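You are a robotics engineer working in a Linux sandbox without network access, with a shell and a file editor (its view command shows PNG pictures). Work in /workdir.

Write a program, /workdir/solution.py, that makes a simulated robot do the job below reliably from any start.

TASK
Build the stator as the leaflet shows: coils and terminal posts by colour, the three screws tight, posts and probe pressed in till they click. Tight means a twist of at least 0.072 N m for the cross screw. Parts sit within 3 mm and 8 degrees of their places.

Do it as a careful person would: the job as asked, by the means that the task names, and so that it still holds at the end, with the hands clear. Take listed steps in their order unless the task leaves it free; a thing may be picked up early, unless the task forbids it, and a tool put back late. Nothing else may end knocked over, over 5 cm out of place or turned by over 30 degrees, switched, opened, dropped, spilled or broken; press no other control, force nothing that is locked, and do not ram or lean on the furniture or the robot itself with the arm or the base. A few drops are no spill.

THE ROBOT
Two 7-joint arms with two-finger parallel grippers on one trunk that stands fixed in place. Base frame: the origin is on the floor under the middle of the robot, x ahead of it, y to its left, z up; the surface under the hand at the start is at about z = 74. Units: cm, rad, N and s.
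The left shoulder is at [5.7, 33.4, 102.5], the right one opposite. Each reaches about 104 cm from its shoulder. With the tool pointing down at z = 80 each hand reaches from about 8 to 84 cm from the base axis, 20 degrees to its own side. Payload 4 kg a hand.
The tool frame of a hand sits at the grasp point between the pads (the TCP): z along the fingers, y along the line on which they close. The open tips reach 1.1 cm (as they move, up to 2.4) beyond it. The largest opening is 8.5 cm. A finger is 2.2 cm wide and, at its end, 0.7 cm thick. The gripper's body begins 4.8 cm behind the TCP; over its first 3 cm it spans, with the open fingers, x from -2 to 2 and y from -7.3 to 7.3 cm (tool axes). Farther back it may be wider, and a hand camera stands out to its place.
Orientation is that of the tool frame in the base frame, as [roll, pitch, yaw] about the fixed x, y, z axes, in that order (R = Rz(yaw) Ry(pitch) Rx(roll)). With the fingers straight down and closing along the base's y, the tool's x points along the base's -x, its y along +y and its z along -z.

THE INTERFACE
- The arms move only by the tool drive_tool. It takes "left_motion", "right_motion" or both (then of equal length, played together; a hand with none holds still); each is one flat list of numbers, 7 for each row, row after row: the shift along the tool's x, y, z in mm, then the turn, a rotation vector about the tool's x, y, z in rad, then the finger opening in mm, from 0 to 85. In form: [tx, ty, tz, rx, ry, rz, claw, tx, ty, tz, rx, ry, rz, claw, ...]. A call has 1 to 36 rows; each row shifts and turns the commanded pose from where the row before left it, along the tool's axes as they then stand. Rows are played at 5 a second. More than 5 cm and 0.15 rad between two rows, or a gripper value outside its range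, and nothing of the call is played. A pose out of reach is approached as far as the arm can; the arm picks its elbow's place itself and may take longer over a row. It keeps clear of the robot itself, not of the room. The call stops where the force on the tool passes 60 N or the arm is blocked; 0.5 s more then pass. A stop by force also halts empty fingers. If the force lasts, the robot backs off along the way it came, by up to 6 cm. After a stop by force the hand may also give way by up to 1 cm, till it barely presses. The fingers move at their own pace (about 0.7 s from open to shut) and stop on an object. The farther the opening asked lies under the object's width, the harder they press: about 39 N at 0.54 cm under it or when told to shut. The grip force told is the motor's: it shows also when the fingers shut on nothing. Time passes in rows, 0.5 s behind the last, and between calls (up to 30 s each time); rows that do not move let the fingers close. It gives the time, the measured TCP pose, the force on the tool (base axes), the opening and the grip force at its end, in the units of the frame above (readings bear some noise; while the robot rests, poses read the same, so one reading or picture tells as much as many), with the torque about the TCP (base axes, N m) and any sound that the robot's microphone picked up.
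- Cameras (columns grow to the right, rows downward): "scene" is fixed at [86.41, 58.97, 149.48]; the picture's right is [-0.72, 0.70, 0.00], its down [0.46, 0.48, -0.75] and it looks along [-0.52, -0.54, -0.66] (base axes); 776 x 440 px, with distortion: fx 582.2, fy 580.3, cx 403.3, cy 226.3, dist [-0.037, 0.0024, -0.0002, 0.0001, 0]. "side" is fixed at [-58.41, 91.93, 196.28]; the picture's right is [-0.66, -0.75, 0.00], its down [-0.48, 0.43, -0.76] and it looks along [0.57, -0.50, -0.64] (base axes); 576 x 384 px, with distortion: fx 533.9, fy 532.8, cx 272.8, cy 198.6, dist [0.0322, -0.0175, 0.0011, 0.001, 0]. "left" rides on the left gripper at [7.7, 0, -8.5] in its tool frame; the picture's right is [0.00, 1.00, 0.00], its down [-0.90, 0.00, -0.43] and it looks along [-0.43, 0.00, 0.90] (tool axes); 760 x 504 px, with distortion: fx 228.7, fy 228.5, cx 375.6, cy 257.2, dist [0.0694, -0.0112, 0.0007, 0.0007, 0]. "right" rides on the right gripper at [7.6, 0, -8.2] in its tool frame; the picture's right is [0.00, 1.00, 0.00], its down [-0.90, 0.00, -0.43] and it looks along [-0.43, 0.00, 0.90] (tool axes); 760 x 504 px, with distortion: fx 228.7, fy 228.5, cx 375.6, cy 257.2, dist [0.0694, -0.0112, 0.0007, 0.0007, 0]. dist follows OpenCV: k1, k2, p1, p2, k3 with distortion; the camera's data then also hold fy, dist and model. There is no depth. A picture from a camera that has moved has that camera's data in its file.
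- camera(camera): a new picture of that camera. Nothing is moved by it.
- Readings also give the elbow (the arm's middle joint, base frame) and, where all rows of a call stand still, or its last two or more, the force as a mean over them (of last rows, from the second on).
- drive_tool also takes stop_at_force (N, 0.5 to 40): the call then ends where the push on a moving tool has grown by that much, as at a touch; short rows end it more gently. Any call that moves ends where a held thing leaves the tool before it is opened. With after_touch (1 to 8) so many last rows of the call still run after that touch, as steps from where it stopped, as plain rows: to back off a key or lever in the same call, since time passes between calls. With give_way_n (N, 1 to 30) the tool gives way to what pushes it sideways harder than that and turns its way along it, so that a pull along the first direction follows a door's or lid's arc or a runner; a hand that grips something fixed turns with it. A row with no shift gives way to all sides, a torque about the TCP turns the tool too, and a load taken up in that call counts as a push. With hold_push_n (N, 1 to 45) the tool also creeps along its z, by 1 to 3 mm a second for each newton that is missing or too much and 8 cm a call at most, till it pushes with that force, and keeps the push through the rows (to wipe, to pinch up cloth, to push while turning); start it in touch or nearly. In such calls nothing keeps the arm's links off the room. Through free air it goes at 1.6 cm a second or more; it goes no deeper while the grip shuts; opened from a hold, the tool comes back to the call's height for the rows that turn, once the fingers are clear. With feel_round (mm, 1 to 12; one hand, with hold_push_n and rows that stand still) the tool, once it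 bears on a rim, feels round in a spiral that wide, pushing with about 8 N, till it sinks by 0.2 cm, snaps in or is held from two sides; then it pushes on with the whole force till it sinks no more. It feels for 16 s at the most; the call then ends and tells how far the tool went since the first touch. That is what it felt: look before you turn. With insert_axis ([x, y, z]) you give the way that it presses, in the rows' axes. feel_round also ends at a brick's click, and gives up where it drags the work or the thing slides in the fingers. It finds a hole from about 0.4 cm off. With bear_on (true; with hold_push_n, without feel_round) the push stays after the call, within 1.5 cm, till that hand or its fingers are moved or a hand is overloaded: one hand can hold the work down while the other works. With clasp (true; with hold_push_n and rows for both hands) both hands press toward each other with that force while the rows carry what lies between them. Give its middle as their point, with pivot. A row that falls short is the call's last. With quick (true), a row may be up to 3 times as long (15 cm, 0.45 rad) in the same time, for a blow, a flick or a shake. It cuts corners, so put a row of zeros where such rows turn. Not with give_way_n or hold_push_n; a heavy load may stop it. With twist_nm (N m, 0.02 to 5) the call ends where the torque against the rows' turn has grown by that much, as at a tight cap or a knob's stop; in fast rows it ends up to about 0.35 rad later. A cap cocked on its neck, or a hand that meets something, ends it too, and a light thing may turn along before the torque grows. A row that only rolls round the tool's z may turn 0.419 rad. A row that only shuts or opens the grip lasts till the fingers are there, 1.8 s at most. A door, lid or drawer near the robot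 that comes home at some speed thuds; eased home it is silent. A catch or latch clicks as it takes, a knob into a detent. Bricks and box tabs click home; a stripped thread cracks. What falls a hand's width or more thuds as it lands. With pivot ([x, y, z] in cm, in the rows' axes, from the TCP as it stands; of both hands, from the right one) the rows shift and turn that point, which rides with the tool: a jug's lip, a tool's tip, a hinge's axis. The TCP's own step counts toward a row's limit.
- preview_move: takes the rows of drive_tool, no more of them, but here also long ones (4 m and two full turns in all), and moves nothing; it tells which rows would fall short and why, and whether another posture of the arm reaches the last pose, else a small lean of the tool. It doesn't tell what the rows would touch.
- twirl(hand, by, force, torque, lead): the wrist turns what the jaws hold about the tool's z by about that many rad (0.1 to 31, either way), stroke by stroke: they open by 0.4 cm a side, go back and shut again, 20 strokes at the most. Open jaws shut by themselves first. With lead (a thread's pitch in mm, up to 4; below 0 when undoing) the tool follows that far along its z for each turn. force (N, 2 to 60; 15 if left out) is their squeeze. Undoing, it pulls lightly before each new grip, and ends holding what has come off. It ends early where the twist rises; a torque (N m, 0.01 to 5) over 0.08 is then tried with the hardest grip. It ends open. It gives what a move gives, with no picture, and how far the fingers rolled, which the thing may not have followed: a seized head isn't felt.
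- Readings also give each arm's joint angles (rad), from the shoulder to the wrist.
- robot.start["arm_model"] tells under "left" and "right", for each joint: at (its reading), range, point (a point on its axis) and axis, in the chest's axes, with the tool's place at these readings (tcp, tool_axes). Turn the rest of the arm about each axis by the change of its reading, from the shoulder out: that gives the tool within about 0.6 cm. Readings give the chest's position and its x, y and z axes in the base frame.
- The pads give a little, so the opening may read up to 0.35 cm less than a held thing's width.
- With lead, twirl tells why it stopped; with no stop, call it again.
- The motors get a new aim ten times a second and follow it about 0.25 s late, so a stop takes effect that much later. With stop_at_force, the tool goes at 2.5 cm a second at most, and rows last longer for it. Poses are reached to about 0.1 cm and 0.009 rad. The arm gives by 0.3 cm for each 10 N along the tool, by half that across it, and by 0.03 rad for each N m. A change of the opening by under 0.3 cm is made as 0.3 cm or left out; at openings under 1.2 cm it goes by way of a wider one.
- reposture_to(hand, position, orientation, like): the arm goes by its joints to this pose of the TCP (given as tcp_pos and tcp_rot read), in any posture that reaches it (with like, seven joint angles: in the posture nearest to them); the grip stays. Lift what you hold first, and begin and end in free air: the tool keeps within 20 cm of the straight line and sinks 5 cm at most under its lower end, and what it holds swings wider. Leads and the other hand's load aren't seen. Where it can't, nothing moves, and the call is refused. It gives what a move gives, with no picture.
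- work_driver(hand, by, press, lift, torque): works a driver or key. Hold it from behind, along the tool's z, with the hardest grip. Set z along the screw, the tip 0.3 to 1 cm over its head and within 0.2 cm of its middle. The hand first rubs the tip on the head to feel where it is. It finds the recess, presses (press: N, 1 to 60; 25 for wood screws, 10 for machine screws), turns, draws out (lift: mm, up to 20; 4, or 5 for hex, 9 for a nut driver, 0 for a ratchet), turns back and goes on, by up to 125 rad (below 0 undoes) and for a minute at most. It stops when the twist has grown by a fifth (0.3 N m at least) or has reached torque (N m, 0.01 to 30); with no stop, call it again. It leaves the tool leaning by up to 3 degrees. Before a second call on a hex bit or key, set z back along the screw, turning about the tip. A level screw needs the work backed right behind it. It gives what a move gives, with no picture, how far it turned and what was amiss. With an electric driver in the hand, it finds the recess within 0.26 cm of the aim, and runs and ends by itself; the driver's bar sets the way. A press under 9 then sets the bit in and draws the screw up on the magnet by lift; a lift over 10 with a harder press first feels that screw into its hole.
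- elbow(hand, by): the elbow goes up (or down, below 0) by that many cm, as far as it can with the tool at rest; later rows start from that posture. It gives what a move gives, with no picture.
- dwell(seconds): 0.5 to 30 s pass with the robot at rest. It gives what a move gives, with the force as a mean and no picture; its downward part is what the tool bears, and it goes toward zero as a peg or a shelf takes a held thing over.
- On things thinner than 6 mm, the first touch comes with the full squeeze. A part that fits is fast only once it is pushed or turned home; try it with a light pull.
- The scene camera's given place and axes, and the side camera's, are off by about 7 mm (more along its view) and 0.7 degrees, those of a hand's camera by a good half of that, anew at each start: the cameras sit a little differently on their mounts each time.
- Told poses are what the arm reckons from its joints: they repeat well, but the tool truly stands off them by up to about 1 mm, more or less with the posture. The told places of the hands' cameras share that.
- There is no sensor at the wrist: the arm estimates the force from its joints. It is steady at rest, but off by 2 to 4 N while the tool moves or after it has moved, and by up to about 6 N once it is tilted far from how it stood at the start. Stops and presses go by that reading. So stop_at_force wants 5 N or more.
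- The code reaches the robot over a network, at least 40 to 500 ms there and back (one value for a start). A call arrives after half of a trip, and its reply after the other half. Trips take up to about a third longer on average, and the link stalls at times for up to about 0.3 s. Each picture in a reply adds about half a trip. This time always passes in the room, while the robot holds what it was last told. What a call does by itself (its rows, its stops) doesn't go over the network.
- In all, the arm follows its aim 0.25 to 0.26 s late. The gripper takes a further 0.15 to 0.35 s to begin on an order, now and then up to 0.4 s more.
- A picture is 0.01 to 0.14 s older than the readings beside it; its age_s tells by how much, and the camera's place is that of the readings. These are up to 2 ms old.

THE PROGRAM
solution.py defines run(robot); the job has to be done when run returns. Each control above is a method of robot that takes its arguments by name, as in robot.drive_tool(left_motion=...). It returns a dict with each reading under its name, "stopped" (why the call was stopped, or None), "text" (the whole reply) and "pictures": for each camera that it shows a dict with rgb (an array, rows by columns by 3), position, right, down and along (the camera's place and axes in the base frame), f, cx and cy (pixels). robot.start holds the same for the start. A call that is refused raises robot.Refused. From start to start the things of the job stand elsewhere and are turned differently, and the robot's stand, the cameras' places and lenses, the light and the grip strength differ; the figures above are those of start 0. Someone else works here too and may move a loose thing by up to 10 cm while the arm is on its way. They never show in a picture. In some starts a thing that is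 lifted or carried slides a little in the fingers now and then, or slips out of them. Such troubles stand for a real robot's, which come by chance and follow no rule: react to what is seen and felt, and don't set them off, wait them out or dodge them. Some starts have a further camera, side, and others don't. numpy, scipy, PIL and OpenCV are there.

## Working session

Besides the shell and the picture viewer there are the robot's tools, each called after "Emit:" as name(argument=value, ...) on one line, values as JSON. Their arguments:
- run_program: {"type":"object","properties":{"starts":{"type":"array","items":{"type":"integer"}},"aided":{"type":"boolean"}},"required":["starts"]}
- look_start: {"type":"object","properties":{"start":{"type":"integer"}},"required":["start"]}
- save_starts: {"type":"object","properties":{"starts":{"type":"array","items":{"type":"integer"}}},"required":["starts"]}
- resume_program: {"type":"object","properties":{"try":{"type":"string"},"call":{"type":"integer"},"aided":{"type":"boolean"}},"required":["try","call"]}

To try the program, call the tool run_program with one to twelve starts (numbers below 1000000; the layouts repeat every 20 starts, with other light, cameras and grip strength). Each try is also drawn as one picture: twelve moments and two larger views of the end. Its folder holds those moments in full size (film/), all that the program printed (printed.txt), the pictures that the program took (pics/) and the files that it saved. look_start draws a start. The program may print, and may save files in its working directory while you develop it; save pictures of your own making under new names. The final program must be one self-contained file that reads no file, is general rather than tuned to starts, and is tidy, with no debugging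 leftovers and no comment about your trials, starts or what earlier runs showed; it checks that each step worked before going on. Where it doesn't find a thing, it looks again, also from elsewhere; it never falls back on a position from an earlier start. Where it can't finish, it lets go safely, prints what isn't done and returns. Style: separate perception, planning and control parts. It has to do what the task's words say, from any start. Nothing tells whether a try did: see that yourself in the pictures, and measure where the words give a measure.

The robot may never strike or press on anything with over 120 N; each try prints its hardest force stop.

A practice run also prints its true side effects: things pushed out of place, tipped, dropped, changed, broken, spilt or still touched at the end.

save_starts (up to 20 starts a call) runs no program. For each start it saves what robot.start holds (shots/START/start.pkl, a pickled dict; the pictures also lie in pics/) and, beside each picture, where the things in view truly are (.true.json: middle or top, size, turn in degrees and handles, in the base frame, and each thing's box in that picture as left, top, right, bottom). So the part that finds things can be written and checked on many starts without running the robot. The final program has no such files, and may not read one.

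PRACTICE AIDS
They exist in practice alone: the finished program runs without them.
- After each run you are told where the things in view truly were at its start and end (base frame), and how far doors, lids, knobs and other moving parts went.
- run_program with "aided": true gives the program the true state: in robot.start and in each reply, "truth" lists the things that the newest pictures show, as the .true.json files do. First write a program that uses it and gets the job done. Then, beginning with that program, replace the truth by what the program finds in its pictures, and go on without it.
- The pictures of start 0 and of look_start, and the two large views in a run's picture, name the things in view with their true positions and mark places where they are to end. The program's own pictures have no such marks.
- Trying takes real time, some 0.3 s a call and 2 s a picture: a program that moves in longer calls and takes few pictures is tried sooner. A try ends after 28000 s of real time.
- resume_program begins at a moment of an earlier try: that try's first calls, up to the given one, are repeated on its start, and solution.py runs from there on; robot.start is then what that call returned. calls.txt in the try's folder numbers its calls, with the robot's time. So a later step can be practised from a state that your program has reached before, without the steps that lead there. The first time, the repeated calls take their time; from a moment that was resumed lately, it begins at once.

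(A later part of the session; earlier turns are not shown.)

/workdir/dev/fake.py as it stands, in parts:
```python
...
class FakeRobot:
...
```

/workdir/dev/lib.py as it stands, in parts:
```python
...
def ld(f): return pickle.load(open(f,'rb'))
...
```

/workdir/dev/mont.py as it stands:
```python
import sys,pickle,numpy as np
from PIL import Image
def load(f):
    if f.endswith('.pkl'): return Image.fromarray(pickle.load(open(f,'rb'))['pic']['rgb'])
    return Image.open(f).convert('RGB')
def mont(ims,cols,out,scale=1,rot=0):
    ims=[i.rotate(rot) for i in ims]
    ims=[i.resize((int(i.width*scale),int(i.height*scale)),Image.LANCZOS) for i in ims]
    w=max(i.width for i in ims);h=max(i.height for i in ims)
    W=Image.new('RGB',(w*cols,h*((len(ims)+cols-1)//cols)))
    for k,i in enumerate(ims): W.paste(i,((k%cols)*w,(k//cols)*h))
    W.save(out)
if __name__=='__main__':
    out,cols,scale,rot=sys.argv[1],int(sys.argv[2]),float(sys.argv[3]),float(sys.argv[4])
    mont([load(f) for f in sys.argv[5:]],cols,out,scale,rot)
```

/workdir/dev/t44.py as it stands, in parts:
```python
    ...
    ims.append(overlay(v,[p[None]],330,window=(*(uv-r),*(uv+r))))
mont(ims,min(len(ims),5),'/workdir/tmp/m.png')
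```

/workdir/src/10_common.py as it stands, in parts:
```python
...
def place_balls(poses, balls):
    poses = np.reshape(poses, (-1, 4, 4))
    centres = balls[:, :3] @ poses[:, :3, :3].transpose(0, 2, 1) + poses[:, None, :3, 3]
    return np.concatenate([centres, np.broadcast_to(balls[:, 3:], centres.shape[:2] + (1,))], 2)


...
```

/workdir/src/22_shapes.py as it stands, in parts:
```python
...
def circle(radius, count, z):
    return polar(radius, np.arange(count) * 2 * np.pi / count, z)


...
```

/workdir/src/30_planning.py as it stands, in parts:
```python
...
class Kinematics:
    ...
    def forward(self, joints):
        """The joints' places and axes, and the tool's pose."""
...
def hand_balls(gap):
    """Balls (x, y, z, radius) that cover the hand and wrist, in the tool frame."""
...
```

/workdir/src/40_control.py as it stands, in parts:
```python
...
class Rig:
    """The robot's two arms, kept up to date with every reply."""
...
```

```bash
cd /workdir && cat dev/hooks.py dev/build.py dev/lg.sh dev/ed.py; ls runs | tail -30; ls dev dev/exp
```

```text
import pickle as _pickle
np.set_printoptions(precision=2, suppress=True, linewidth=200)
_count = [0, 0, 0.0]
_log = open("log.txt", "w", buffering=1)
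def note(*a): print(f"[{_count[1]} t={_count[2]:.0f} v{_count[0]}]", *a, file=_log)
_call = Rig.call
def _logged(self, control, **arguments):
    try:
        reply = _call(self, control, **arguments)
    except Refusal as e:
        note(f"   {control} REFUSED {e}", arguments.get("hand"), np.array(arguments.get("like", [])))
        raise
    except Lost as e:
        _count[1] += 1; note("   LOST in", control, e.thing.kind.name, e.thing.middle, [a.gap for a in self.arms])
        raise
    _count[1] += 1; _count[2] = reply.get("clock") or _count[2]
    self.last = reply
    extra = [l for l in reply["text"].splitlines() if l.strip() and not re.match(r"(clock|left_|right_|chest|(left|right) joints allow)", l)]
    extra = [l for l in extra if not reply["stopped"] or reply["stopped"] not in l]
    if control != "camera" and (reply["stopped"] or extra):
        note(f"   {control}: {str(reply['stopped']).split('; the commanded')[0]} | {' '.join(extra)[:420]}")
    return reply
Rig.call = _logged
_look = Arm.look
def _saving(self):
    view = _look(self)
    _count[0] += 1
    r = self.rig.last
    pic = dict(r["pictures"][self.name])
    pic["rgb"] = cv2.imencode(".png", pic["rgb"])[1]
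    hands = [(view.tool, view.gap), (self.other.pose, self.other.gap)]
    _pickle.dump(dict(pic=pic, hands=hands, error=self.mount.error.copy(), gains=self.mount.gains, truth=r.get("truth"), arm=self.name, joints=[a.joints for a in self.rig.arms], call=_count[1]), open(f"v{_count[0]:03d}.pkl", "wb"))
    return view
Arm.look = _saving
_KINDS = {k.name: k for k in [LEAFLET, *BIG_TO_SMALL]}
_STATE = None
def _plain(t): return t and {**t.__dict__, "kind": t.kind.name}
def _thing(d): return d and Thing(**{**d, "kind": _KINDS[d["kind"]]})
_HOLES = SCREW_HOLES + CLICK_HOLES
def note_truth(rig, thing):
    ts = [t for t in rig.last.get("truth") or [] if thing.kind.name.split()[-1] in t["name"] and distance(t["centre"], thing.middle) < 3]
    if ts:
        t = min(ts, key=lambda t: np.linalg.norm(t["centre"] - thing.middle))
        note("   truth", t["name"], np.array(t["centre"]) - thing.middle, "tilt", t["tilt"])
def checkpoint(job, steps=()):
    sc, h = job.scene, job.handler
    m = h.meeting and {**h.meeting.__dict__, **{k: {**getattr(h.meeting, k).__dict__} for k in ("waist", "level", "head", "above")}}
    for k in ("level", "above") if m else (): m[k]["arm"] = m[k]["arm"].name
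    state = dict(things=[_plain(t) for t in sc.things], fitted=[_plain(t) for t in sc.fitted], bare=np.packbits(sc.bare), bench=sc.bench, count=_count[:],
                 arms=[dict(error=a.mount.error, gains=a.mount.gains, readings=a.mount.readings[-8:], load=_plain(a.load), claw=a.claw) for a in job.rig.arms],
                 left=len(steps), pegs={_HOLES.index(k): sc.fitted.index(v) for k, v in job.pegs.items()}, turned={_HOLES.index(k): v for k, v in job.turned.items()},
                 homes={k.name: v for k, v in h.homes.items()}, meeting=m)
    _pickle.dump(state, open(f"cp_{_count[1]}.pkl", "wb"))
    note("CHECKPOINT next:", steps[0][0] if steps else "-")
def restore(job, steps):
    if not _STATE: return steps
    import base64, zlib
    state = _pickle.loads(zlib.decompress(base64.b64decode(_STATE))); sc = job.scene
    sc.things, sc.fitted = [[_thing(d) for d in state[k]] for k in ("things", "fitted")]
    sc.bare = np.unpackbits(state["bare"])[:sc.bare.size].reshape(sc.bare.shape).astype(bool); sc.bench = state["bench"]; sc.surveyed = True
    _count[1:] = state["count"][1:]
    for a, d in zip(job.rig.arms, state["arms"]):
        a.mount.error, a.mount.gains, a.mount.readings, a.load, a.claw = d["error"], d["gains"], d["readings"], _thing(d["load"]), d["claw"]
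    job.pegs = {_HOLES[k]: sc.fitted[v] for k, v in state.get("pegs", {}).items()}
    job.turned.update({_HOLES[k]: v for k, v in state.get("turned", {}).items()})
    job.handler.homes = {_KINDS[k]: v for k, v in state.get("homes", {}).items()}
    m = state.get("meeting")
    if m:
        for k in ("level", "above"): m[k] = Stance(**{**m[k], "arm": getattr(job.rig, m[k]["arm"])})
        job.handler.meeting = Meeting(**{**m, "waist": Grasp(**m["waist"]), "head": Grasp(**m["head"])})
    return steps[len(steps) - state.get("left", len(steps) - len(sc.fitted) - 1):]
"""build.py dev [extra.py ...] [cp=runs/X/cp_N.pkl] | final: writes solution.py"""
import sys,glob,base64,zlib
mode=sys.argv[1]
files=sorted(glob.glob('/workdir/src/*.py'))
if mode=='dev': files+=['/workdir/dev/hooks.py']+[a for a in sys.argv[2:] if a.endswith('.py')]
text=''.join(open(f).read() for f in files)
for a in sys.argv[2:]:
    if a.startswith('cp='): text+='_STATE = %r\n'%base64.b64encode(zlib.compress(open(a[3:],'rb').read()))
compile(text,'solution.py','exec')
open('/workdir/solution.py','w').write(text)
print(len(text.splitlines()),'lines')
#!/bin/bash
# lg.sh run start from to : compact log between call numbers
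awk -v a=$3 -v b=$4 '{n=substr($1,2)+0; if(n>=a&&n<=b) print}' /workdir/runs/0$1_start$2/log.txt | grep -v -E "${5:-XXXX}" | sed -E 's/np\.float64//g; s/ +/ /g; s/t=[0-9]+ //; s/drive_tool: //; s/\((left|right) hand\): //; s/the push on the tool has grown by/push+/' | cut -c1-${W:-150}
def sub(p,*pairs):
    p='/workdir/'+p; s=open(p).read()
    for a,b in pairs:
        assert s.count(a)==1,(p,a,s.count(a))
        s=s.replace(a,b)
    open(p,'w').write(s)
035_start5
035_start6
035_start7
036_start1
036_start14
036_start15
036_start2
036_start3
036_start4
036_start5
036_start8
036_start9
037_start10
037_start13
037_start15
037_start5
037_start7
037_start8
038_start20
038_start21
038_start22
038_start23
038_start24
038_start25
038_start26
038_start27
038_start28
038_start29
038_start30
038_start31
dev:
base0.py
build.py
cam0.py
dry.py
ed.py
exp
fake.py
hooks.py
lg.sh
lib.py
meas.py
meas2.py
mont.py
summ.py
t1.py
t10.py
t11.py
t12.py
t13.py
t14.py
t15.py
t16.py
t17.py
t18.py
t19.py
t2.py
t20.py
t21.py
t22.py
t23.py
t24.py
t25.py
t26.py
t27.py
t28.py
t29.py
t3.py
t30.py
t31.py
t32.py
t4.py
t40.py
t41.py
t42.py
t43.py
t44.py
t45.py
t5.py
t6.py
t7.py
t8.py
t9.py

dev/exp:
base.py
e1.py
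e10.py
e11.py
e12.py
e13.py
e14.py
e15.py
e2.py
e3.py
e4.py
e5.py
e6.py
e7.py
e8.py
e9.py
```

```bash
cd /workdir && grep -h REFUSED runs/038_*/log.txt | sed -E 's/^\[[^]]*\] +//' | cut -c1-260 | sort | uniq -c | sort -rn | head -40; for s in 20 21 22 23 24 25 26 27 28 29 30 31; do echo -n "$s: "; grep -c REFUSED runs/038_start$s/log.txt; done; cat dev/fake.py dev/dry.py dev/lib.py
```

```text
     18 reposture_to REFUSED it found no way there; nothing moved left [ 1.82  1.18  0.51  1.89  0.42  1.29 -2.68]
     11 reposture_to REFUSED it found no way there; nothing moved right [ 0.34  1.47 -0.09  0.63 -1.58  1.62  2.09]
      9 reposture_to REFUSED it found no way there; nothing moved left [ 2.04  0.89  0.51  2.18  0.42  1.29 -2.68]
      9 reposture_to REFUSED it found no way there; nothing moved left [ 1.71  0.78  0.51  1.96  0.42  1.29 -2.68]
      6 reposture_to REFUSED it found no way there; nothing moved right [ 1.78  1.11  0.07  1.55  1.28  1.36 -2.65]
      5 reposture_to REFUSED it found no way there; nothing moved right [ 0.34  1.36 -0.09  0.66 -1.58  1.62  2.09]
      5 reposture_to REFUSED it found no way there; nothing moved left [ 1.74  1.15  0.49  1.89  0.47  1.26 -2.68]
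      4 reposture_to REFUSED it found no way there; nothing moved left [1.94 1.12 0.64 2.17 1.81 0.74 2.94]
      3 reposture_to REFUSED it found no way there; nothing moved right [ 1.73  1.1   0.1   1.61  1.3   1.3  -2.68]
      3 reposture_to REFUSED it found no way there; nothing moved right [ 1.71  0.98  0.08  1.58  1.31  1.33 -2.63]
      3 reposture_to REFUSED it found no way there; nothing moved right [ 1.71  0.82  0.08  1.62  1.31  1.33 -2.63]
      3 reposture_to REFUSED it found no way there; nothing moved right [ 1.7   0.9   0.08  1.58  1.26  1.34 -2.47]
      3 reposture_to REFUSED it found no way there; nothing moved right [ 1.7   0.74  0.08  1.6   1.26  1.34 -2.47]
      3 reposture_to REFUSED it found no way there; nothing moved right [ 1.69  0.81  0.08  1.58  1.21  1.34 -2.32]
      3 reposture_to REFUSED it found no way there; nothing moved right [ 1.69  0.66  0.08  1.58  1.21  1.34 -2.32]
      3 reposture_to REFUSED it found no way there; nothing moved right [ 1.68  0.73  0.08  1.56  1.16  1.34 -2.16]
      3 reposture_to REFUSED it found no way there; nothing moved right [ 1.67  0.64  0.08  1.54  1.11  1.34 -2.  ]
      3 reposture_to REFUSED it found no way there; nothing moved left [1.91 0.88 0.64 2.21 1.81 0.74 2.94]
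      2 reposture_to REFUSED it found no way there; nothing moved right [1.56 1.13 0.56 2.27 2.06 0.92 2.74]
      2 reposture_to REFUSED it found no way there; nothing moved right [1.38 1.15 0.34 2.34 2.16 1.25 2.69]
      2 reposture_to REFUSED it found no way there; nothing moved right [ 1.78  0.97  0.07  1.6   1.28  1.36 -2.65]
      2 reposture_to REFUSED it found no way there; nothing moved right [ 1.74  0.9   0.19  2.43  2.05  1.58 -0.26]
      2 reposture_to REFUSED it found no way there; nothing moved right [ 1.74  0.9   0.18  2.43  2.05  1.58 -0.26]
      2 reposture_to REFUSED it found no way there; nothing moved right [ 1.73  0.9   0.18  2.43  2.05  1.58 -0.26]
      2 reposture_to REFUSED it found no way there; nothing moved right [ 1.73  0.89  0.18  2.43  2.05  1.58 -0.26]
      2 reposture_to REFUSED it found no way there; nothing moved right [ 1.71  0.98  0.09  1.58  1.3   1.33 -2.63]
      2 reposture_to REFUSED it found no way there; nothing moved right [ 0.39  1.13 -0.02  1.38 -1.8   1.2  -0.61]
      2 reposture_to REFUSED it found no way there; nothing moved right [ 0.39  1.03 -0.02  1.42 -1.8   1.2  -0.61]
      2 reposture_to REFUSED it found no way there; nothing moved left [1.51 1.14 0.5  2.28 2.07 1.02 2.73]
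      2 reposture_to REFUSED it found no way there; nothing moved left [-0.58  1.13 -0.41  1.76 -0.46  1.37  2.67]
      2 reposture_to REFUSED it found no way there; nothing moved left [ 1.96  0.65  0.5   2.2   0.42  1.29 -2.68]
      2 reposture_to REFUSED it found no way there; nothing moved left [ 0.38  1.24 -0.05  1.09 -1.43  1.43 -0.83]
      1 reposture_to REFUSED it found no way there; nothing moved right [1.61 0.79 0.5  2.43 1.74 0.98 2.18]
      1 reposture_to REFUSED it found no way there; nothing moved right [1.47 0.93 0.5  2.2  1.74 0.98 2.18]
      1 reposture_to REFUSED it found no way there; nothing moved right [1.37 0.93 0.33 2.34 1.99 1.2  2.32]
      1 reposture_to REFUSED it found no way there; nothing moved right [1.34 0.88 0.43 2.02 1.41 1.04 1.63]
      1 reposture_to REFUSED it found no way there; nothing moved right [1.25 0.81 0.31 2.12 1.5  1.07 1.23]
      1 reposture_to REFUSED it found no way there; nothing moved right [-0.74  0.59 -0.47  2.43 -2.02  1.02 -2.53]
      1 reposture_to REFUSED it found no way there; nothing moved right [-0.67  0.74 -0.53  2.43 -2.25  1.   -2.69]
      1 reposture_to REFUSED it found no way there; nothing moved right [-0.3   1.14 -0.53  2.25 -2.25  1.   -2.69]
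20: 5
21: 0
22: 0
23: 5
24: 17
25: 9
26: 11
27: 42
28: 24
29: 51
30: 0
31: 1
from lib import *
SC=ld('/workdir/tmp/scenes.pkl'); KINDS={k.name:k for k in [LEAFLET,*BIG_TO_SMALL]}
class FakeRobot:
    class Refused(Exception): pass
    def __init__(s,n): s.start=ld(f'/workdir/shots/{n}/start.pkl')
def scene_of(n,scene=None):
    sc=scene or Scene(); d=SC[n]; sc.things=[Thing(KINDS[a],b,c) for a,b,c in d['things']]; sc.bare=d['bare']; return sc
"""Kinematic dry run of the whole job on surveyed layouts (no pictures, no physics): dry.py layouts..."""
from fake import *
import lib
LOG=[]
def _note(*a):
    if a[0] in ('pick','SETBACK','put down','aim','SETBACK in recovery'): LOG.append(a)
lib.note=_note; lib.note_truth=lambda *a:None
class Kin(FakeRobot):
    def __init__(s,n):
        super().__init__(n); s.t=0
    def bind(s,rig): s.rig=rig; s.state={a.name:[a.pose.copy(),a.joints.copy(),a.gap] for a in rig.arms}
    def reply(s,**k):
        r=dict(stopped=None,text='',**k)
        for n,(p,q,g) in s.state.items():
            with warnings.catch_warnings():
                warnings.simplefilter('ignore'); e=Rotation.from_matrix(p[:3,:3]).as_euler('xyz')
            r.update({n+'_tcp_pos':p[:3,3],n+'_tcp_rot':e,n+'_joint angles':q,n+'_ft_force':[0,0,0],n+'_finger_gap':g})
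        return r
    def drive_tool(s,left_motion=None,right_motion=None,**o):
        n='left' if left_motion else 'right'; st=s.state[n]; arm=getattr(s.rig,n)
        for row in np.reshape(left_motion or right_motion,(-1,7)):
            assert np.linalg.norm(row[:3])<=50 and np.linalg.norm(row[3:6])<=.15
            st[0]=st[0]@shift(*row[:3]/10)@turn(*row[3:6]); q,ok=arm.kinematics.solve(st[0],st[1],8); st[1]=q[0]; s.t+=.2
            if not ok[0]: LOG.append(('SHORT',n,st[0][:3,3].round()))
        if not arm.load: st[2]=row[6]/10
        s.t+=.7
        if 'give_way_n' in o: s.rig.clicks+=1
        return s.reply()
    def reposture_to(s,hand,position,orientation,like):
        st=s.state[hand]; s.t+=hop_time(st[1],np.array(like)); st[0]=frame(Rotation.from_euler('xyz',orientation).as_matrix(),position); st[1]=np.array(like); return s.reply()
    def work_driver(s,**k): s.t+=80; r=s.reply(turned=20); r['stopped']='twist'; return r
def close_on(self,g): w=g.width; self.claw=max(w-.8,0); self.gap=self.rig.robot.state[self.name][2]=w; return True
def touch(self,tool,first,last,up=None): self.glide(tool,1.0); self.rig.robot.t+=4; return 0.0
Arm.close_on=close_on; Arm.touch=touch
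class V:
    def behind(s,x): return s
Arm.look=lambda s:V()
Lookout.confirm=lambda s,v,t:True; Lookout.check_load=lambda s,a:None; lib.Job.lower_peg=staticmethod(lambda a,t,d:(a.glide(t),True)[1]); Lookout.check_housing=lambda s,v:None; Lookout.check_seat=lambda s,*a:None; Lookout.review_housing=lambda s:None
def follow(s,t): s.scene.things.append(Thing(t.kind,upright(*t.middle[:2],74,1.0)@t.kind.rest))
Lookout.follow=follow; Lookout.search=lambda *a:None
lib.bit_in_view=lambda v,p:Fit(p,1,None)
def dry(n,change=None):
    LOG.clear(); t=time.time(); r=Kin(n); job=Job(r); r.bind(job.rig); scene_of(n,job.scene)
    if change: change(job.scene)
    for a in job.rig.arms: a.grip(2.0); job.mover.park(a)
    steps=job.steps()[1:]; lib.TRIES=2
    while steps and job.attempt(*steps[0]): steps.pop(0)
    out=[]
    for a in LOG:
        if a[0]=='pick': out.append(a[1].replace(' coil','C').replace(' post','P').replace('screwdriver','DRV')[-4:].strip()+a[2][0].upper())
        elif a[0]=='put down': out.append('(down)')
        elif a[0]=='aim': out.append(f'<{a[3]:.0f}>')
        else: out.append(str(a))
    print(n,f'sim {r.t:.0f} cpu {time.time()-t:.0f}','LEFT '+steps[0][0] if steps else 'ok',' '.join(out)[:700],flush=True)
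if __name__=='__main__':
    for n in sys.argv[1:]: dry(int(n))
import glob,pickle,json,sys,time
sys.path.insert(0,'/workdir/dev')
for _f in sorted(glob.glob('/workdir/src/*.py')): exec(compile(open(_f).read(),_f,'exec'),globals())
from PIL import Image
from mont import mont
np.set_printoptions(precision=3,suppress=True,linewidth=170)
def ld(f): return pickle.load(open(f,'rb'))
def start_view(s,n):
    st=ld(f'/workdir/shots/{s}/start.pkl')
    tool=frame(Rotation.from_euler('xyz',st[n+'_tcp_rot']).as_matrix(),st[n+'_tcp_pos'])
    return View(st['pictures'][n],tool,st[n+'_finger_gap'],Mount())
def start_truth(s):
    seen={}
    for f in sorted(glob.glob(f'/workdir/shots/{s}/pics/*.true.json')):
        for t in json.load(open(f))['things']: seen[(t['name'],tuple(t['centre']))]=t
    return list(seen.values())
def old_view(f,mount):
    d=ld(f); return View(d['pic'],frame(d['R'],d['p']),d['gap'],mount)
def overlay(view,points,size=500,pad=10,window=None,colours=None,r=1.2):
    """points: list of arrays of world points"""
    uvs=[view.project(p) for p in points]
    if window is None:
        al=np.concatenate(uvs); lo=al.min(0)-pad;hi=al.max(0)+pad
    else: lo,hi=np.array(window[:2],float),np.array(window[2:],float)
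    s=size/max(hi-lo); wh=np.ceil((hi-lo)*s).astype(int) if window is not None else (size,size)
    if window is None: lo=(lo+hi)/2-size/s/2
    im=cv2.warpAffine(np.clip(view.image,0,255).astype(np.uint8),np.array([[s,0,-lo[0]*s],[0,s,-lo[1]*s]]),tuple(map(int,wh)),flags=cv2.INTER_CUBIC)
    cols=colours or [(255,0,255),(0,255,255),(255,128,0),(0,0,0),(255,255,255),(255,0,0),(0,0,255)]
    for k,uv in enumerate(uvs):
        for p in (uv-lo)*s:
            if np.abs(p).max()<5000: cv2.circle(im,(int(p[0]*16),int(p[1]*16)),int(r*16),cols[k%len(cols)],-1,cv2.LINE_AA,4)
    return Image.fromarray(im)
def outline_points(view,outline,pose):
    e=outline(apply(inverse(pose),view.eye));p=apply(pose,e.points);return p[view.sees(p)]
def pattern_points(pattern,pose): return [apply(pose,p) for _,p in pattern.marks]
def run_dir(n): return sorted(glob.glob(f'/workdir/runs/{n:03d}_*'))[0] if isinstance(n,int) else n
def saved_view(run,k,error=None):
    d=ld(f'{run_dir(run)}/v{k:03d}.pkl');pic=dict(d['pic']);pic['rgb']=cv2.imdecode(pic['rgb'],1)
    m=Mount();m.gains=d.get('gains',m.gains);m.error=d['error'] if error is None else np.array(error,float)
    v=View(pic,*d["hands"][0],m).behind(placed(d["hands"][1][0],hand_solids(d["hands"][1][1])));v.hands=d["hands"];v.truth=d['truth'];v.arm=d['arm'];return v
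def crop(v,window=(230,120,530,380),size=450): return overlay(v,[],size,window=window)
SURVEYS={int(d.split('start')[1]):d for d in glob.glob('/workdir/runs/02[01]_start*')}
SURVEYS.update({7:'/workdir/runs/023_start7',14:'/workdir/runs/023_start14'})
def survey(s,calibrated=True):
    vs=[saved_view(SURVEYS[s],k) for k in range(1,9)]
    for g in (vs[:4],vs[4:]):
        m=Mount()
        for v in g: v.mount=m
        if calibrated:
            calibrate_colours(g);calibrate_by_pads(g[::2])
    return vs
def all_truth(vs):
    return list({(t['name'],tuple(t['centre'])):t for v in vs for t in v.truth}.values())
def scatter(groups,title,size=330,lim=(0,1,0,1)):
    im=np.full((size,size,3),255,np.uint8)
    for t in np.linspace(0,1,11):
        cv2.line(im,(int(t*(size-1)),0),(int(t*(size-1)),size),(225,225,225));cv2.line(im,(0,int(t*(size-1))),(size,int(t*(size-1))),(225,225,225))
    for pts,c in groups:
        for x,y in pts: cv2.circle(im,(int((x-lim[0])/(lim[1]-lim[0])*(size-1)),int((1-(y-lim[2])/(lim[3]-lim[2]))*(size-1))),2,c,-1)
    cv2.putText(im,title,(5,15),0,.5,(0,0,0));cv2.rectangle(im,(0,0),(size-1,size-1),(0,0,0));return Image.fromarray(im)
```

```bash
cd /workdir && ls runs/038_start20 | head -20; sed -n 1,12p runs/038_start20/calls.txt | cut -c1-250; grep -h SETBACK runs/038_*/log.txt | sed -E 's/^\[[^]]*\] +//' | cut -c1-150 | sort | uniq -c | sort -rn | head -50
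```

```text
calls.txt
cp_129.pkl
cp_170.pkl
cp_245.pkl
cp_261.pkl
cp_294.pkl
cp_332.pkl
cp_370.pkl
cp_438.pkl
cp_463.pkl
cp_493.pkl
cp_516.pkl
cp_569.pkl
cp_593.pkl
cp_616.pkl
cp_667.pkl
cp_670.pkl
film
film.png
log.txt
1 1.8 s drive_tool
2 3.6 s drive_tool
3 6.5 s reposture_to
4 8.2 s reposture_to
5 10.9 s reposture_to
6 13.5 s reposture_to
7 14.2 s camera
8 18.1 s reposture_to
9 18.7 s camera
10 23.1 s reposture_to
11 37.6 s reposture_to
12 38.1 s camera
     11 SETBACK in recovery the right arm finds no way
     10 SETBACK screw 3 the screw couldn't be picked up
      9 SETBACK blue coils the blue coil couldn't be picked up
      6 SETBACK yellow coils the yellow coil couldn't be picked up
      6 SETBACK blue coils the blue coil has got away
      6 SETBACK blue coils the blue coil couldn't be gripped
      4 SETBACK in recovery the left arm finds no way
      3 SETBACK yellow coils the yellow coil has got away
      3 SETBACK red coils the red coil has got away
      2 SETBACK tightening screw 3 the screwdriver has got away
      2 SETBACK screw 1 the screw has got away
      2 SETBACK laying the screwdriver down the right arm finds no way
      1 SETBACK yellow post the yellow post couldn't be gripped
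      1 SETBACK yellow post the right arm finds no way
      1 SETBACK yellow coils the left arm finds no way
      1 SETBACK tightening screw 2 the screwdriver has got away
      1 SETBACK tightening screw 1 the screw doesn't get tight
      1 SETBACK screw 3 the right arm finds no way
      1 SETBACK screw 3 no screw is to be seen
      1 SETBACK screw 2 the screw has got away
      1 SETBACK screw 2 the screw couldn't be gripped
      1 SETBACK screw 1 the screw couldn't be gripped
      1 SETBACK screw 1 the handover failed
      1 SETBACK ring the ring couldn't be gripped
      1 SETBACK red post the right arm finds no way
      1 SETBACK red post the red post has got away
      1 SETBACK red coils the right arm finds no way
      1 SETBACK red coils the left arm finds no way
      1 SETBACK probe the probe has got away
      1 SETBACK blue coils the right arm finds no way
```

```bash
cd /workdir && grep -H "LOST in" runs/03[5678]_*/log.txt | sed -E 's/runs\/0//; s/\/log.txt:/ /; s/ +/ /g; s/t=[0-9]+ //; s/np.float64//g' | cut -c1-110; cat > dev/t46.py <<'E'
from fake import *
r=FakeRobot(0); rig=Rig(r)
for n,q in [('right',[0.34,1.47,-0.09,0.63,-1.58,1.62,2.09]),('right',[0.39,1.13,-0.02,1.38,-1.8,1.2,-0.61]),('left',[-0.58,1.13,-0.41,1.76,-0.46,1.37,2.67]),('left',[0.38,1.24,-0.05,1.09,-1.43,1.43,-0.83]),('right',[-0.74,0.59,-0.47,2.43,-2.02,1.02,-2.53]),('right',[1.25,0.81,0.31,2.12,1.5,1.07,1.23])]:
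    k=getattr(rig,n).kinematics; p,a,t=k.forward(q); b=place_balls(t,hand_balls(2))[0]
    print(n,t[0,:3,3].round(),t[0,:3,2].round(2),'elbow',p[0,3].round(),'wrist',p[0,5].round(),'low',(b[:,2]-b[:,3]).min().round(1))
m={'left':[],'right':[]}
for f in glob.glob('/workdir/runs/038_*/v*.pkl'):
    d=ld(f)
    for n,q in zip(m,d['joints']): m[n].append(q)
for n in m: print(n,np.percentile(np.array(m[n])[:,0],[0,1,50,90,97,99,99.7,100]))
E
cd dev && python t46.py
```

```text
35_start18 [181 v35] LOST in drive_tool ring [ 38.69 -29.63 80.17] [1.05, 1.99]
35_start18 [457 v62] LOST in reposture_to screwdriver [ 44.11 -18.72 93.71] [4.43, 2.52]
35_start19 [295 v53] LOST in drive_tool screw [40.99 11.2 91.13] [0.0, 1.6]
35_start5 [219 v39] LOST in reposture_to screw [ 50.03 -24.36 101.99] [0.0, 1.6]
35_start7 [287 v49] LOST in drive_tool screw [ 61.79 -20.98 82.28] [2.39, 0.0]
36_start14 [134 v22] LOST in reposture_to screw [ 41.62 -32.09 82.17] [1.6, 0.0]
36_start15 [46 v15] LOST in drive_tool ring [ 35.95 -21.94 82.08] [1.03, 2.05]
36_start15 [282 v38] LOST in reposture_to screwdriver [ 44.95 -15.26 99.73] [2.44, 4.0]
36_start4 [977 v123] LOST in reposture_to screwdriver [49.14 -9.04 92.6 ] [3.68, 2.48]
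36_start8 [362 v48] LOST in reposture_to screwdriver [ 45.88 -12.37 89.32] [2.05, 4.16]
36_start9 [124 v25] LOST in reposture_to screw [53.84 11.48 91.69] [0.0, 0.0]
37_start15 [144 v21] LOST in drive_tool screw [60.56 1.86 75.61] [0.0, 2.05]
37_start15 [158 v22] LOST in drive_tool screw [63.43 -4.56 80.55] [0.0, 2.05]
37_start15 [344 v45] LOST in drive_tool screw [31.85 8.97 75.88] [0.0, 0.0]
37_start5 [63 v16] LOST in drive_tool screw [70.4 3.51 78.07] [0.0, 2.04]
37_start8 [79 v17] LOST in drive_tool screw [53.71 -4.24 80.18] [0.0, 1.98]
37_start8 [366 v35] LOST in drive_tool screw [ 60.68 -16.68 75.45] [1.47, 0.0]
37_start8 [378 v36] LOST in drive_tool screw [54.31 -4.99 80.24] [1.47, 0.0]
37_start8 [405 v39] LOST in drive_tool screw [ 46.15 -13.49 81.85] [1.47, 0.0]
38_start22 [206 v37] LOST in reposture_to blue coil [49.97 31.83 94.04] [1.73, 3.92]
38_start22 [222 v40] LOST in reposture_to blue coil [60.39 19.68 89.61] [1.73, 3.87]
38_start24 [182 v36] LOST in drive_tool blue coil [34.36 35.52 85.14] [1.71, 5.05]
38_start24 [220 v42] LOST in reposture_to blue coil [ 52.71 -18.74 93.33] [3.31, 1.67]
38_start24 [317 v56] LOST in reposture_to screw [ 49.97 -21.48 87.24] [3.31, 0.0]
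38_start25 [116 v25] LOST in reposture_to red coil [54.21 8.32 90.75] [1.72, 1.96]
38_start25 [171 v33] LOST in drive_tool yellow coil [49.68 24.88 83.58] [1.72, 1.96]
38_start25 [208 v39] LOST in drive_tool yellow coil [50.36 27.89 82.1 ] [1.76, 1.96]
38_start25 [287 v50] LOST in reposture_to blue coil [49.22 17.59 82.04] [3.32, 1.88]
38_start25 [756 v88] LOST in reposture_to probe [ 81.41 -26.99 86.82] [0.0, 0.0]
38_start28 [75 v19] LOST in drive_tool red coil [33.16 16.38 85.08] [5.03, 1.72]
38_start28 [188 v37] LOST in reposture_to blue coil [30.94 21.7 85.84] [1.91, 3.24]
38_start28 [312 v50] LOST in reposture_to screw [58.25 21.87 96.75] [0.0, 1.6]
38_start28 [485 v63] LOST in reposture_to screwdriver [ 41.05 -23.24 97.69] [4.1, 2.07]
38_start28 [551 v70] LOST in reposture_to screwdriver [ 46.12 -15.37 87.61] [4.1, 2.07]
38_start28 [627 v79] LOST in reposture_to screwdriver [ 36.5 22.12 100.31] [3.78, 2.07]
38_start28 [842 v92] LOST in drive_tool red post [ 67.14 -27.65 82.67] [0.0, 0.0]
38_start29 [99 v25] LOST in drive_tool red coil [48.84 43.81 78.85] [1.92, 3.32]
38_start29 [267 v44] LOST in reposture_to yellow coil [33.7 50.36 86.75] [3.88, 3.32]
38_start31 [296 v46] LOST in drive_tool screw [31.47 -6.08 81.65] [0.0, 1.6]
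right [59. 20. 95.] [-0.37  0.92  0.12] elbow [ 46. -20. 107.] wrist [70. -8. 91.] low 86.4
right [58. 20. 90.] [ 0.    0.99 -0.15] elbow [ 41. -19. 120.] wrist [ 58. -11.  95.] low 81.5
left [34. 22. 85.] [-0.51 -0.82 -0.25] elbow [ 37.  54. 121.] wrist [50. 47. 93.] low 83.2
left [ 52. -20.  90.] [-0.38 -0.91 -0.15] elbow [ 43.  19. 116.] wrist [64.  8. 95.] low 81.0
right [ 53. -23. 100.] [ 0.71  0.66 -0.24] elbow [ 23. -49. 138.] wrist [ 31. -43. 108.] low 97.4
right [ 52. -15.  93.] [ 0.85 -0.45 -0.28] elbow [ 16.  -4. 131.] wrist [ 25.  -1. 101.] low 87.6
left [-1.119 -0.685 -0.178  0.722  0.993  1.181  1.247  1.377]
right [-0.976 -0.691 -0.316  0.682  0.955  1.157  1.253  1.314]
```

```bash
cd /workdir && cat > dev/t47.py <<'E'
from lib import *
ims=[]
for s in range(20,32):
    fs=sorted(glob.glob(f'/workdir/runs/038_start{s}/cp_*.pkl'),key=lambda f:int(f.split('cp_')[1][:-4]))
    st=ld(fs[-1]); b=np.unpackbits(st['bare'])[:95*171].reshape(95,171).astype(np.uint8)
    e=cv2.erode(b,np.ones((3,3)))>0
    im=np.dstack([b*200]*3).astype(np.uint8)
    hull=cv2.convexHull(np.argwhere(e)[:,::-1].astype(np.int32)); cv2.polylines(im,[hull],True,(255,0,0))
    for t in st['things']:
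        p=t['pose'][:3,3]; cv2.circle(im,(int(p[1]+85),int(p[0]-10)),2,(0,0,255) if t['kind']!='leaflet' else (0,255,0),-1)
    im=cv2.resize(im[::-1,::-1],None,fx=2,fy=2,interpolation=0); cv2.putText(im,str(s),(4,14),0,.5,(255,255,0)); ims.append(im)
Image.fromarray(np.vstack([np.hstack(ims[i:i+3]) for i in range(0,12,3)])).save('/workdir/tmp/m.png')
E
cd dev && python t47.py; sed -n 1,140p ../src/20_views.py
```

```text
# ======================================================================================
# Perception: pictures, coarse search by colour, fine fit to edges
# ======================================================================================

CONTRASTS = {"red": (1, -0.7, -0.3), "yellow": (0.6, 0.4, -1), "brass": (0.6, 0.4, -1),
             "blue": (-0.7, -0.3, 1), "green": (-0.7, 1, -0.3), "copper": (1, -0.2, -0.6),
             "pale": (0.35, 0.35, 0.35), "dark": (-0.35, -0.35, -0.35), "grey": (0.6, -1.3, 0.6),
             "steel": (0, 0, 0)}


def ramp(values, zero, one):
    return np.clip((values - zero) / (one - zero), 0, 1)


def hand_solids(gap):
    """The parts of a hand that hide things from a camera, in the tool frame."""
    tip, half = fingertip(gap), gap / 2
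    finger = [((-1.1, half + 0.03, tip - PAD_LENGTH), (1.1, half + 0.67, tip - 0.35)),
              ((-0.7, half + 0.03, tip - 1), (0.7, half + 0.67, tip - 0.03)),
              ((-1.5, half + 0.1, tip - 6), (1.5, half + 2.3, tip - 3.3)),
              ((-2.0, half + 0.1, -9), (2.0, 7.4, tip - 4.9))]
    mirrored = [((a[0], -b[1], a[2]), (b[0], -a[1], b[2])) for a, b in finger]
    return [box(*corners) for corners in finger + mirrored + [((-3.8, -4.3, -16), (2.6, 4.3, -4.7))]]


class Mount:
    """Where a hand's camera sits on the tool as told, by how much that is off, and its white balance."""

    def __init__(self):
        self.readings, self.error, self.gains = [], np.zeros(6), np.ones(3, np.float32)

    def tool_for(self, camera, tool):
        """The tool's pose by way of the camera's, which is told more finely."""
        self.readings.append(inverse(tool) @ camera)
        mean = np.mean(self.readings, 0)
        return camera @ inverse(frame(Rotation.from_matrix(mean[:3, :3]).as_matrix(), mean[:3, 3]))


class View:
    """A picture from a hand's camera, with the means to relate it to the room."""

    def __init__(self, picture, tool, gap, mount):
        axes = np.c_[picture["right"], picture["down"], picture["along"]]
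        self.told = frame(Rotation.from_matrix(axes).as_matrix(), picture["position"])
        self.tool, self.gap, self.mount = mount.tool_for(self.told, tool), gap, mount
        self.screens = placed(self.tool, hand_solids(gap))
        self.rgb = np.asarray(picture["rgb"])
        self.size = np.array(self.rgb.shape[1::-1])
        self.focal = np.array([picture["f"], picture.get("fy", picture["f"])])
        self.centre = np.array([picture["cx"], picture["cy"]])
        self.distortion = np.array(picture.get("dist", np.zeros(5)), float)
        self.maps, self.mask = {}, None

    @property
    def image(self):
        if "image" not in self.maps:
            self.maps["image"] = brightened(self.rgb * self.mount.gains)
        return self.maps["image"]

    @property
    def camera(self):
        return self.told @ step(self.mount.error)

    @property
    def eye(self):
        return self.camera[:3, 3]

    def pixels(self, local):
        """Where points given in the camera's frame show; far off if they don't."""
        depth = np.maximum(local[..., 2], 1e-3)
        x, y = local[..., 0] / depth, local[..., 1] / depth
        k1, k2, p1, p2, k3 = self.distortion
        squared = np.minimum(x * x + y * y, 4.0)
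        scale = 1 + squared * (k1 + squared * (k2 + squared * k3))
        bent = np.stack([x * scale + 2 * p1 * x * y + p2 * (squared + 2 * x * x),
                         y * scale + 2 * p2 * x * y + p1 * (squared + 2 * y * y)], -1)
        return bent * self.focal + self.centre

    def project(self, points):
        return self.pixels(apply(inverse(self.camera), points))

    def rays(self, pixels):
        pixels = np.asarray(pixels, float)
        local = np.ones(pixels.shape[:-1] + (3,))
        local[..., :2] = (pixels - self.centre) / self.focal
        for _ in range(6):
            local[..., :2] += 0.85 * (pixels - self.pixels(local)) / self.focal
        return local @ self.camera[:3, :3].T

    def on_plane(self, pixels, height):
        rays = self.rays(pixels)
        return self.eye + rays * ((height - self.eye[2]) / np.minimum(rays[..., 2], -1e-3))[..., None]

    def behind(self, solids):
        """The same view, with more things in the way."""
        view = copy.copy(self)
        view.screens, view.mask = self.screens + list(solids), None
        return view

    def sees(self, points, slack=0.0):
        """Which points lie in the picture with nothing in front of them."""
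        pixels = self.project(points)
        return ((pixels > 3) & (pixels < self.size - 4)).all(-1) & ~crosses(self.screens, self.eye, points, slack)

    @property
    def clear(self):
        """Which pixels look past all that is in the way."""
        if self.mask is None:
            grid = np.stack(np.meshgrid(*(np.arange(1.5, n, 4) for n in self.size)), -1)
            hidden = crosses(self.screens, self.eye, self.eye + 90 * self.rays(grid), 0.08)
            self.mask = cv2.resize(1 - hidden.astype(np.uint8), tuple(self.size), interpolation=cv2.INTER_NEAREST)
        return self.mask

    def material(self, name):
        """How much each pixel looks like a material, from 0 to 255."""
        if name not in self.maps:
            self.maps.update({key: (255 * values).astype(np.uint8)
                              for key, values in material_maps(self.image).items()})
        return self.maps[name]

    def shows(self, name, pixels):
        """How much some pixels look like a material, from 0 to 1; "not ..." is the opposite."""
        if name.startswith("not "):
            return 1 - self.shows(name[4:], pixels)
        return self.sample(self.material(name), pixels) / 255

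    def sample(self, image, pixels, method=cv2.INTER_LINEAR):
        flat = np.clip(pixels, -10, 5000).astype(np.float32).reshape(-1, 2)
        padded = np.resize(flat, (-(-len(flat) // 256), 256, 2))
        values = cv2.remap(image, padded, None, method, borderMode=cv2.BORDER_REPLICATE)
        return values.reshape((-1,) + image.shape[2:])[:len(flat)].reshape(pixels.shape[:-1] + image.shape[2:])


def greenness(image):
    return 1 - (image[..., 0] + image[..., 2]) / (2 * image[..., 1] + 1)


def brightened(rgb):
```

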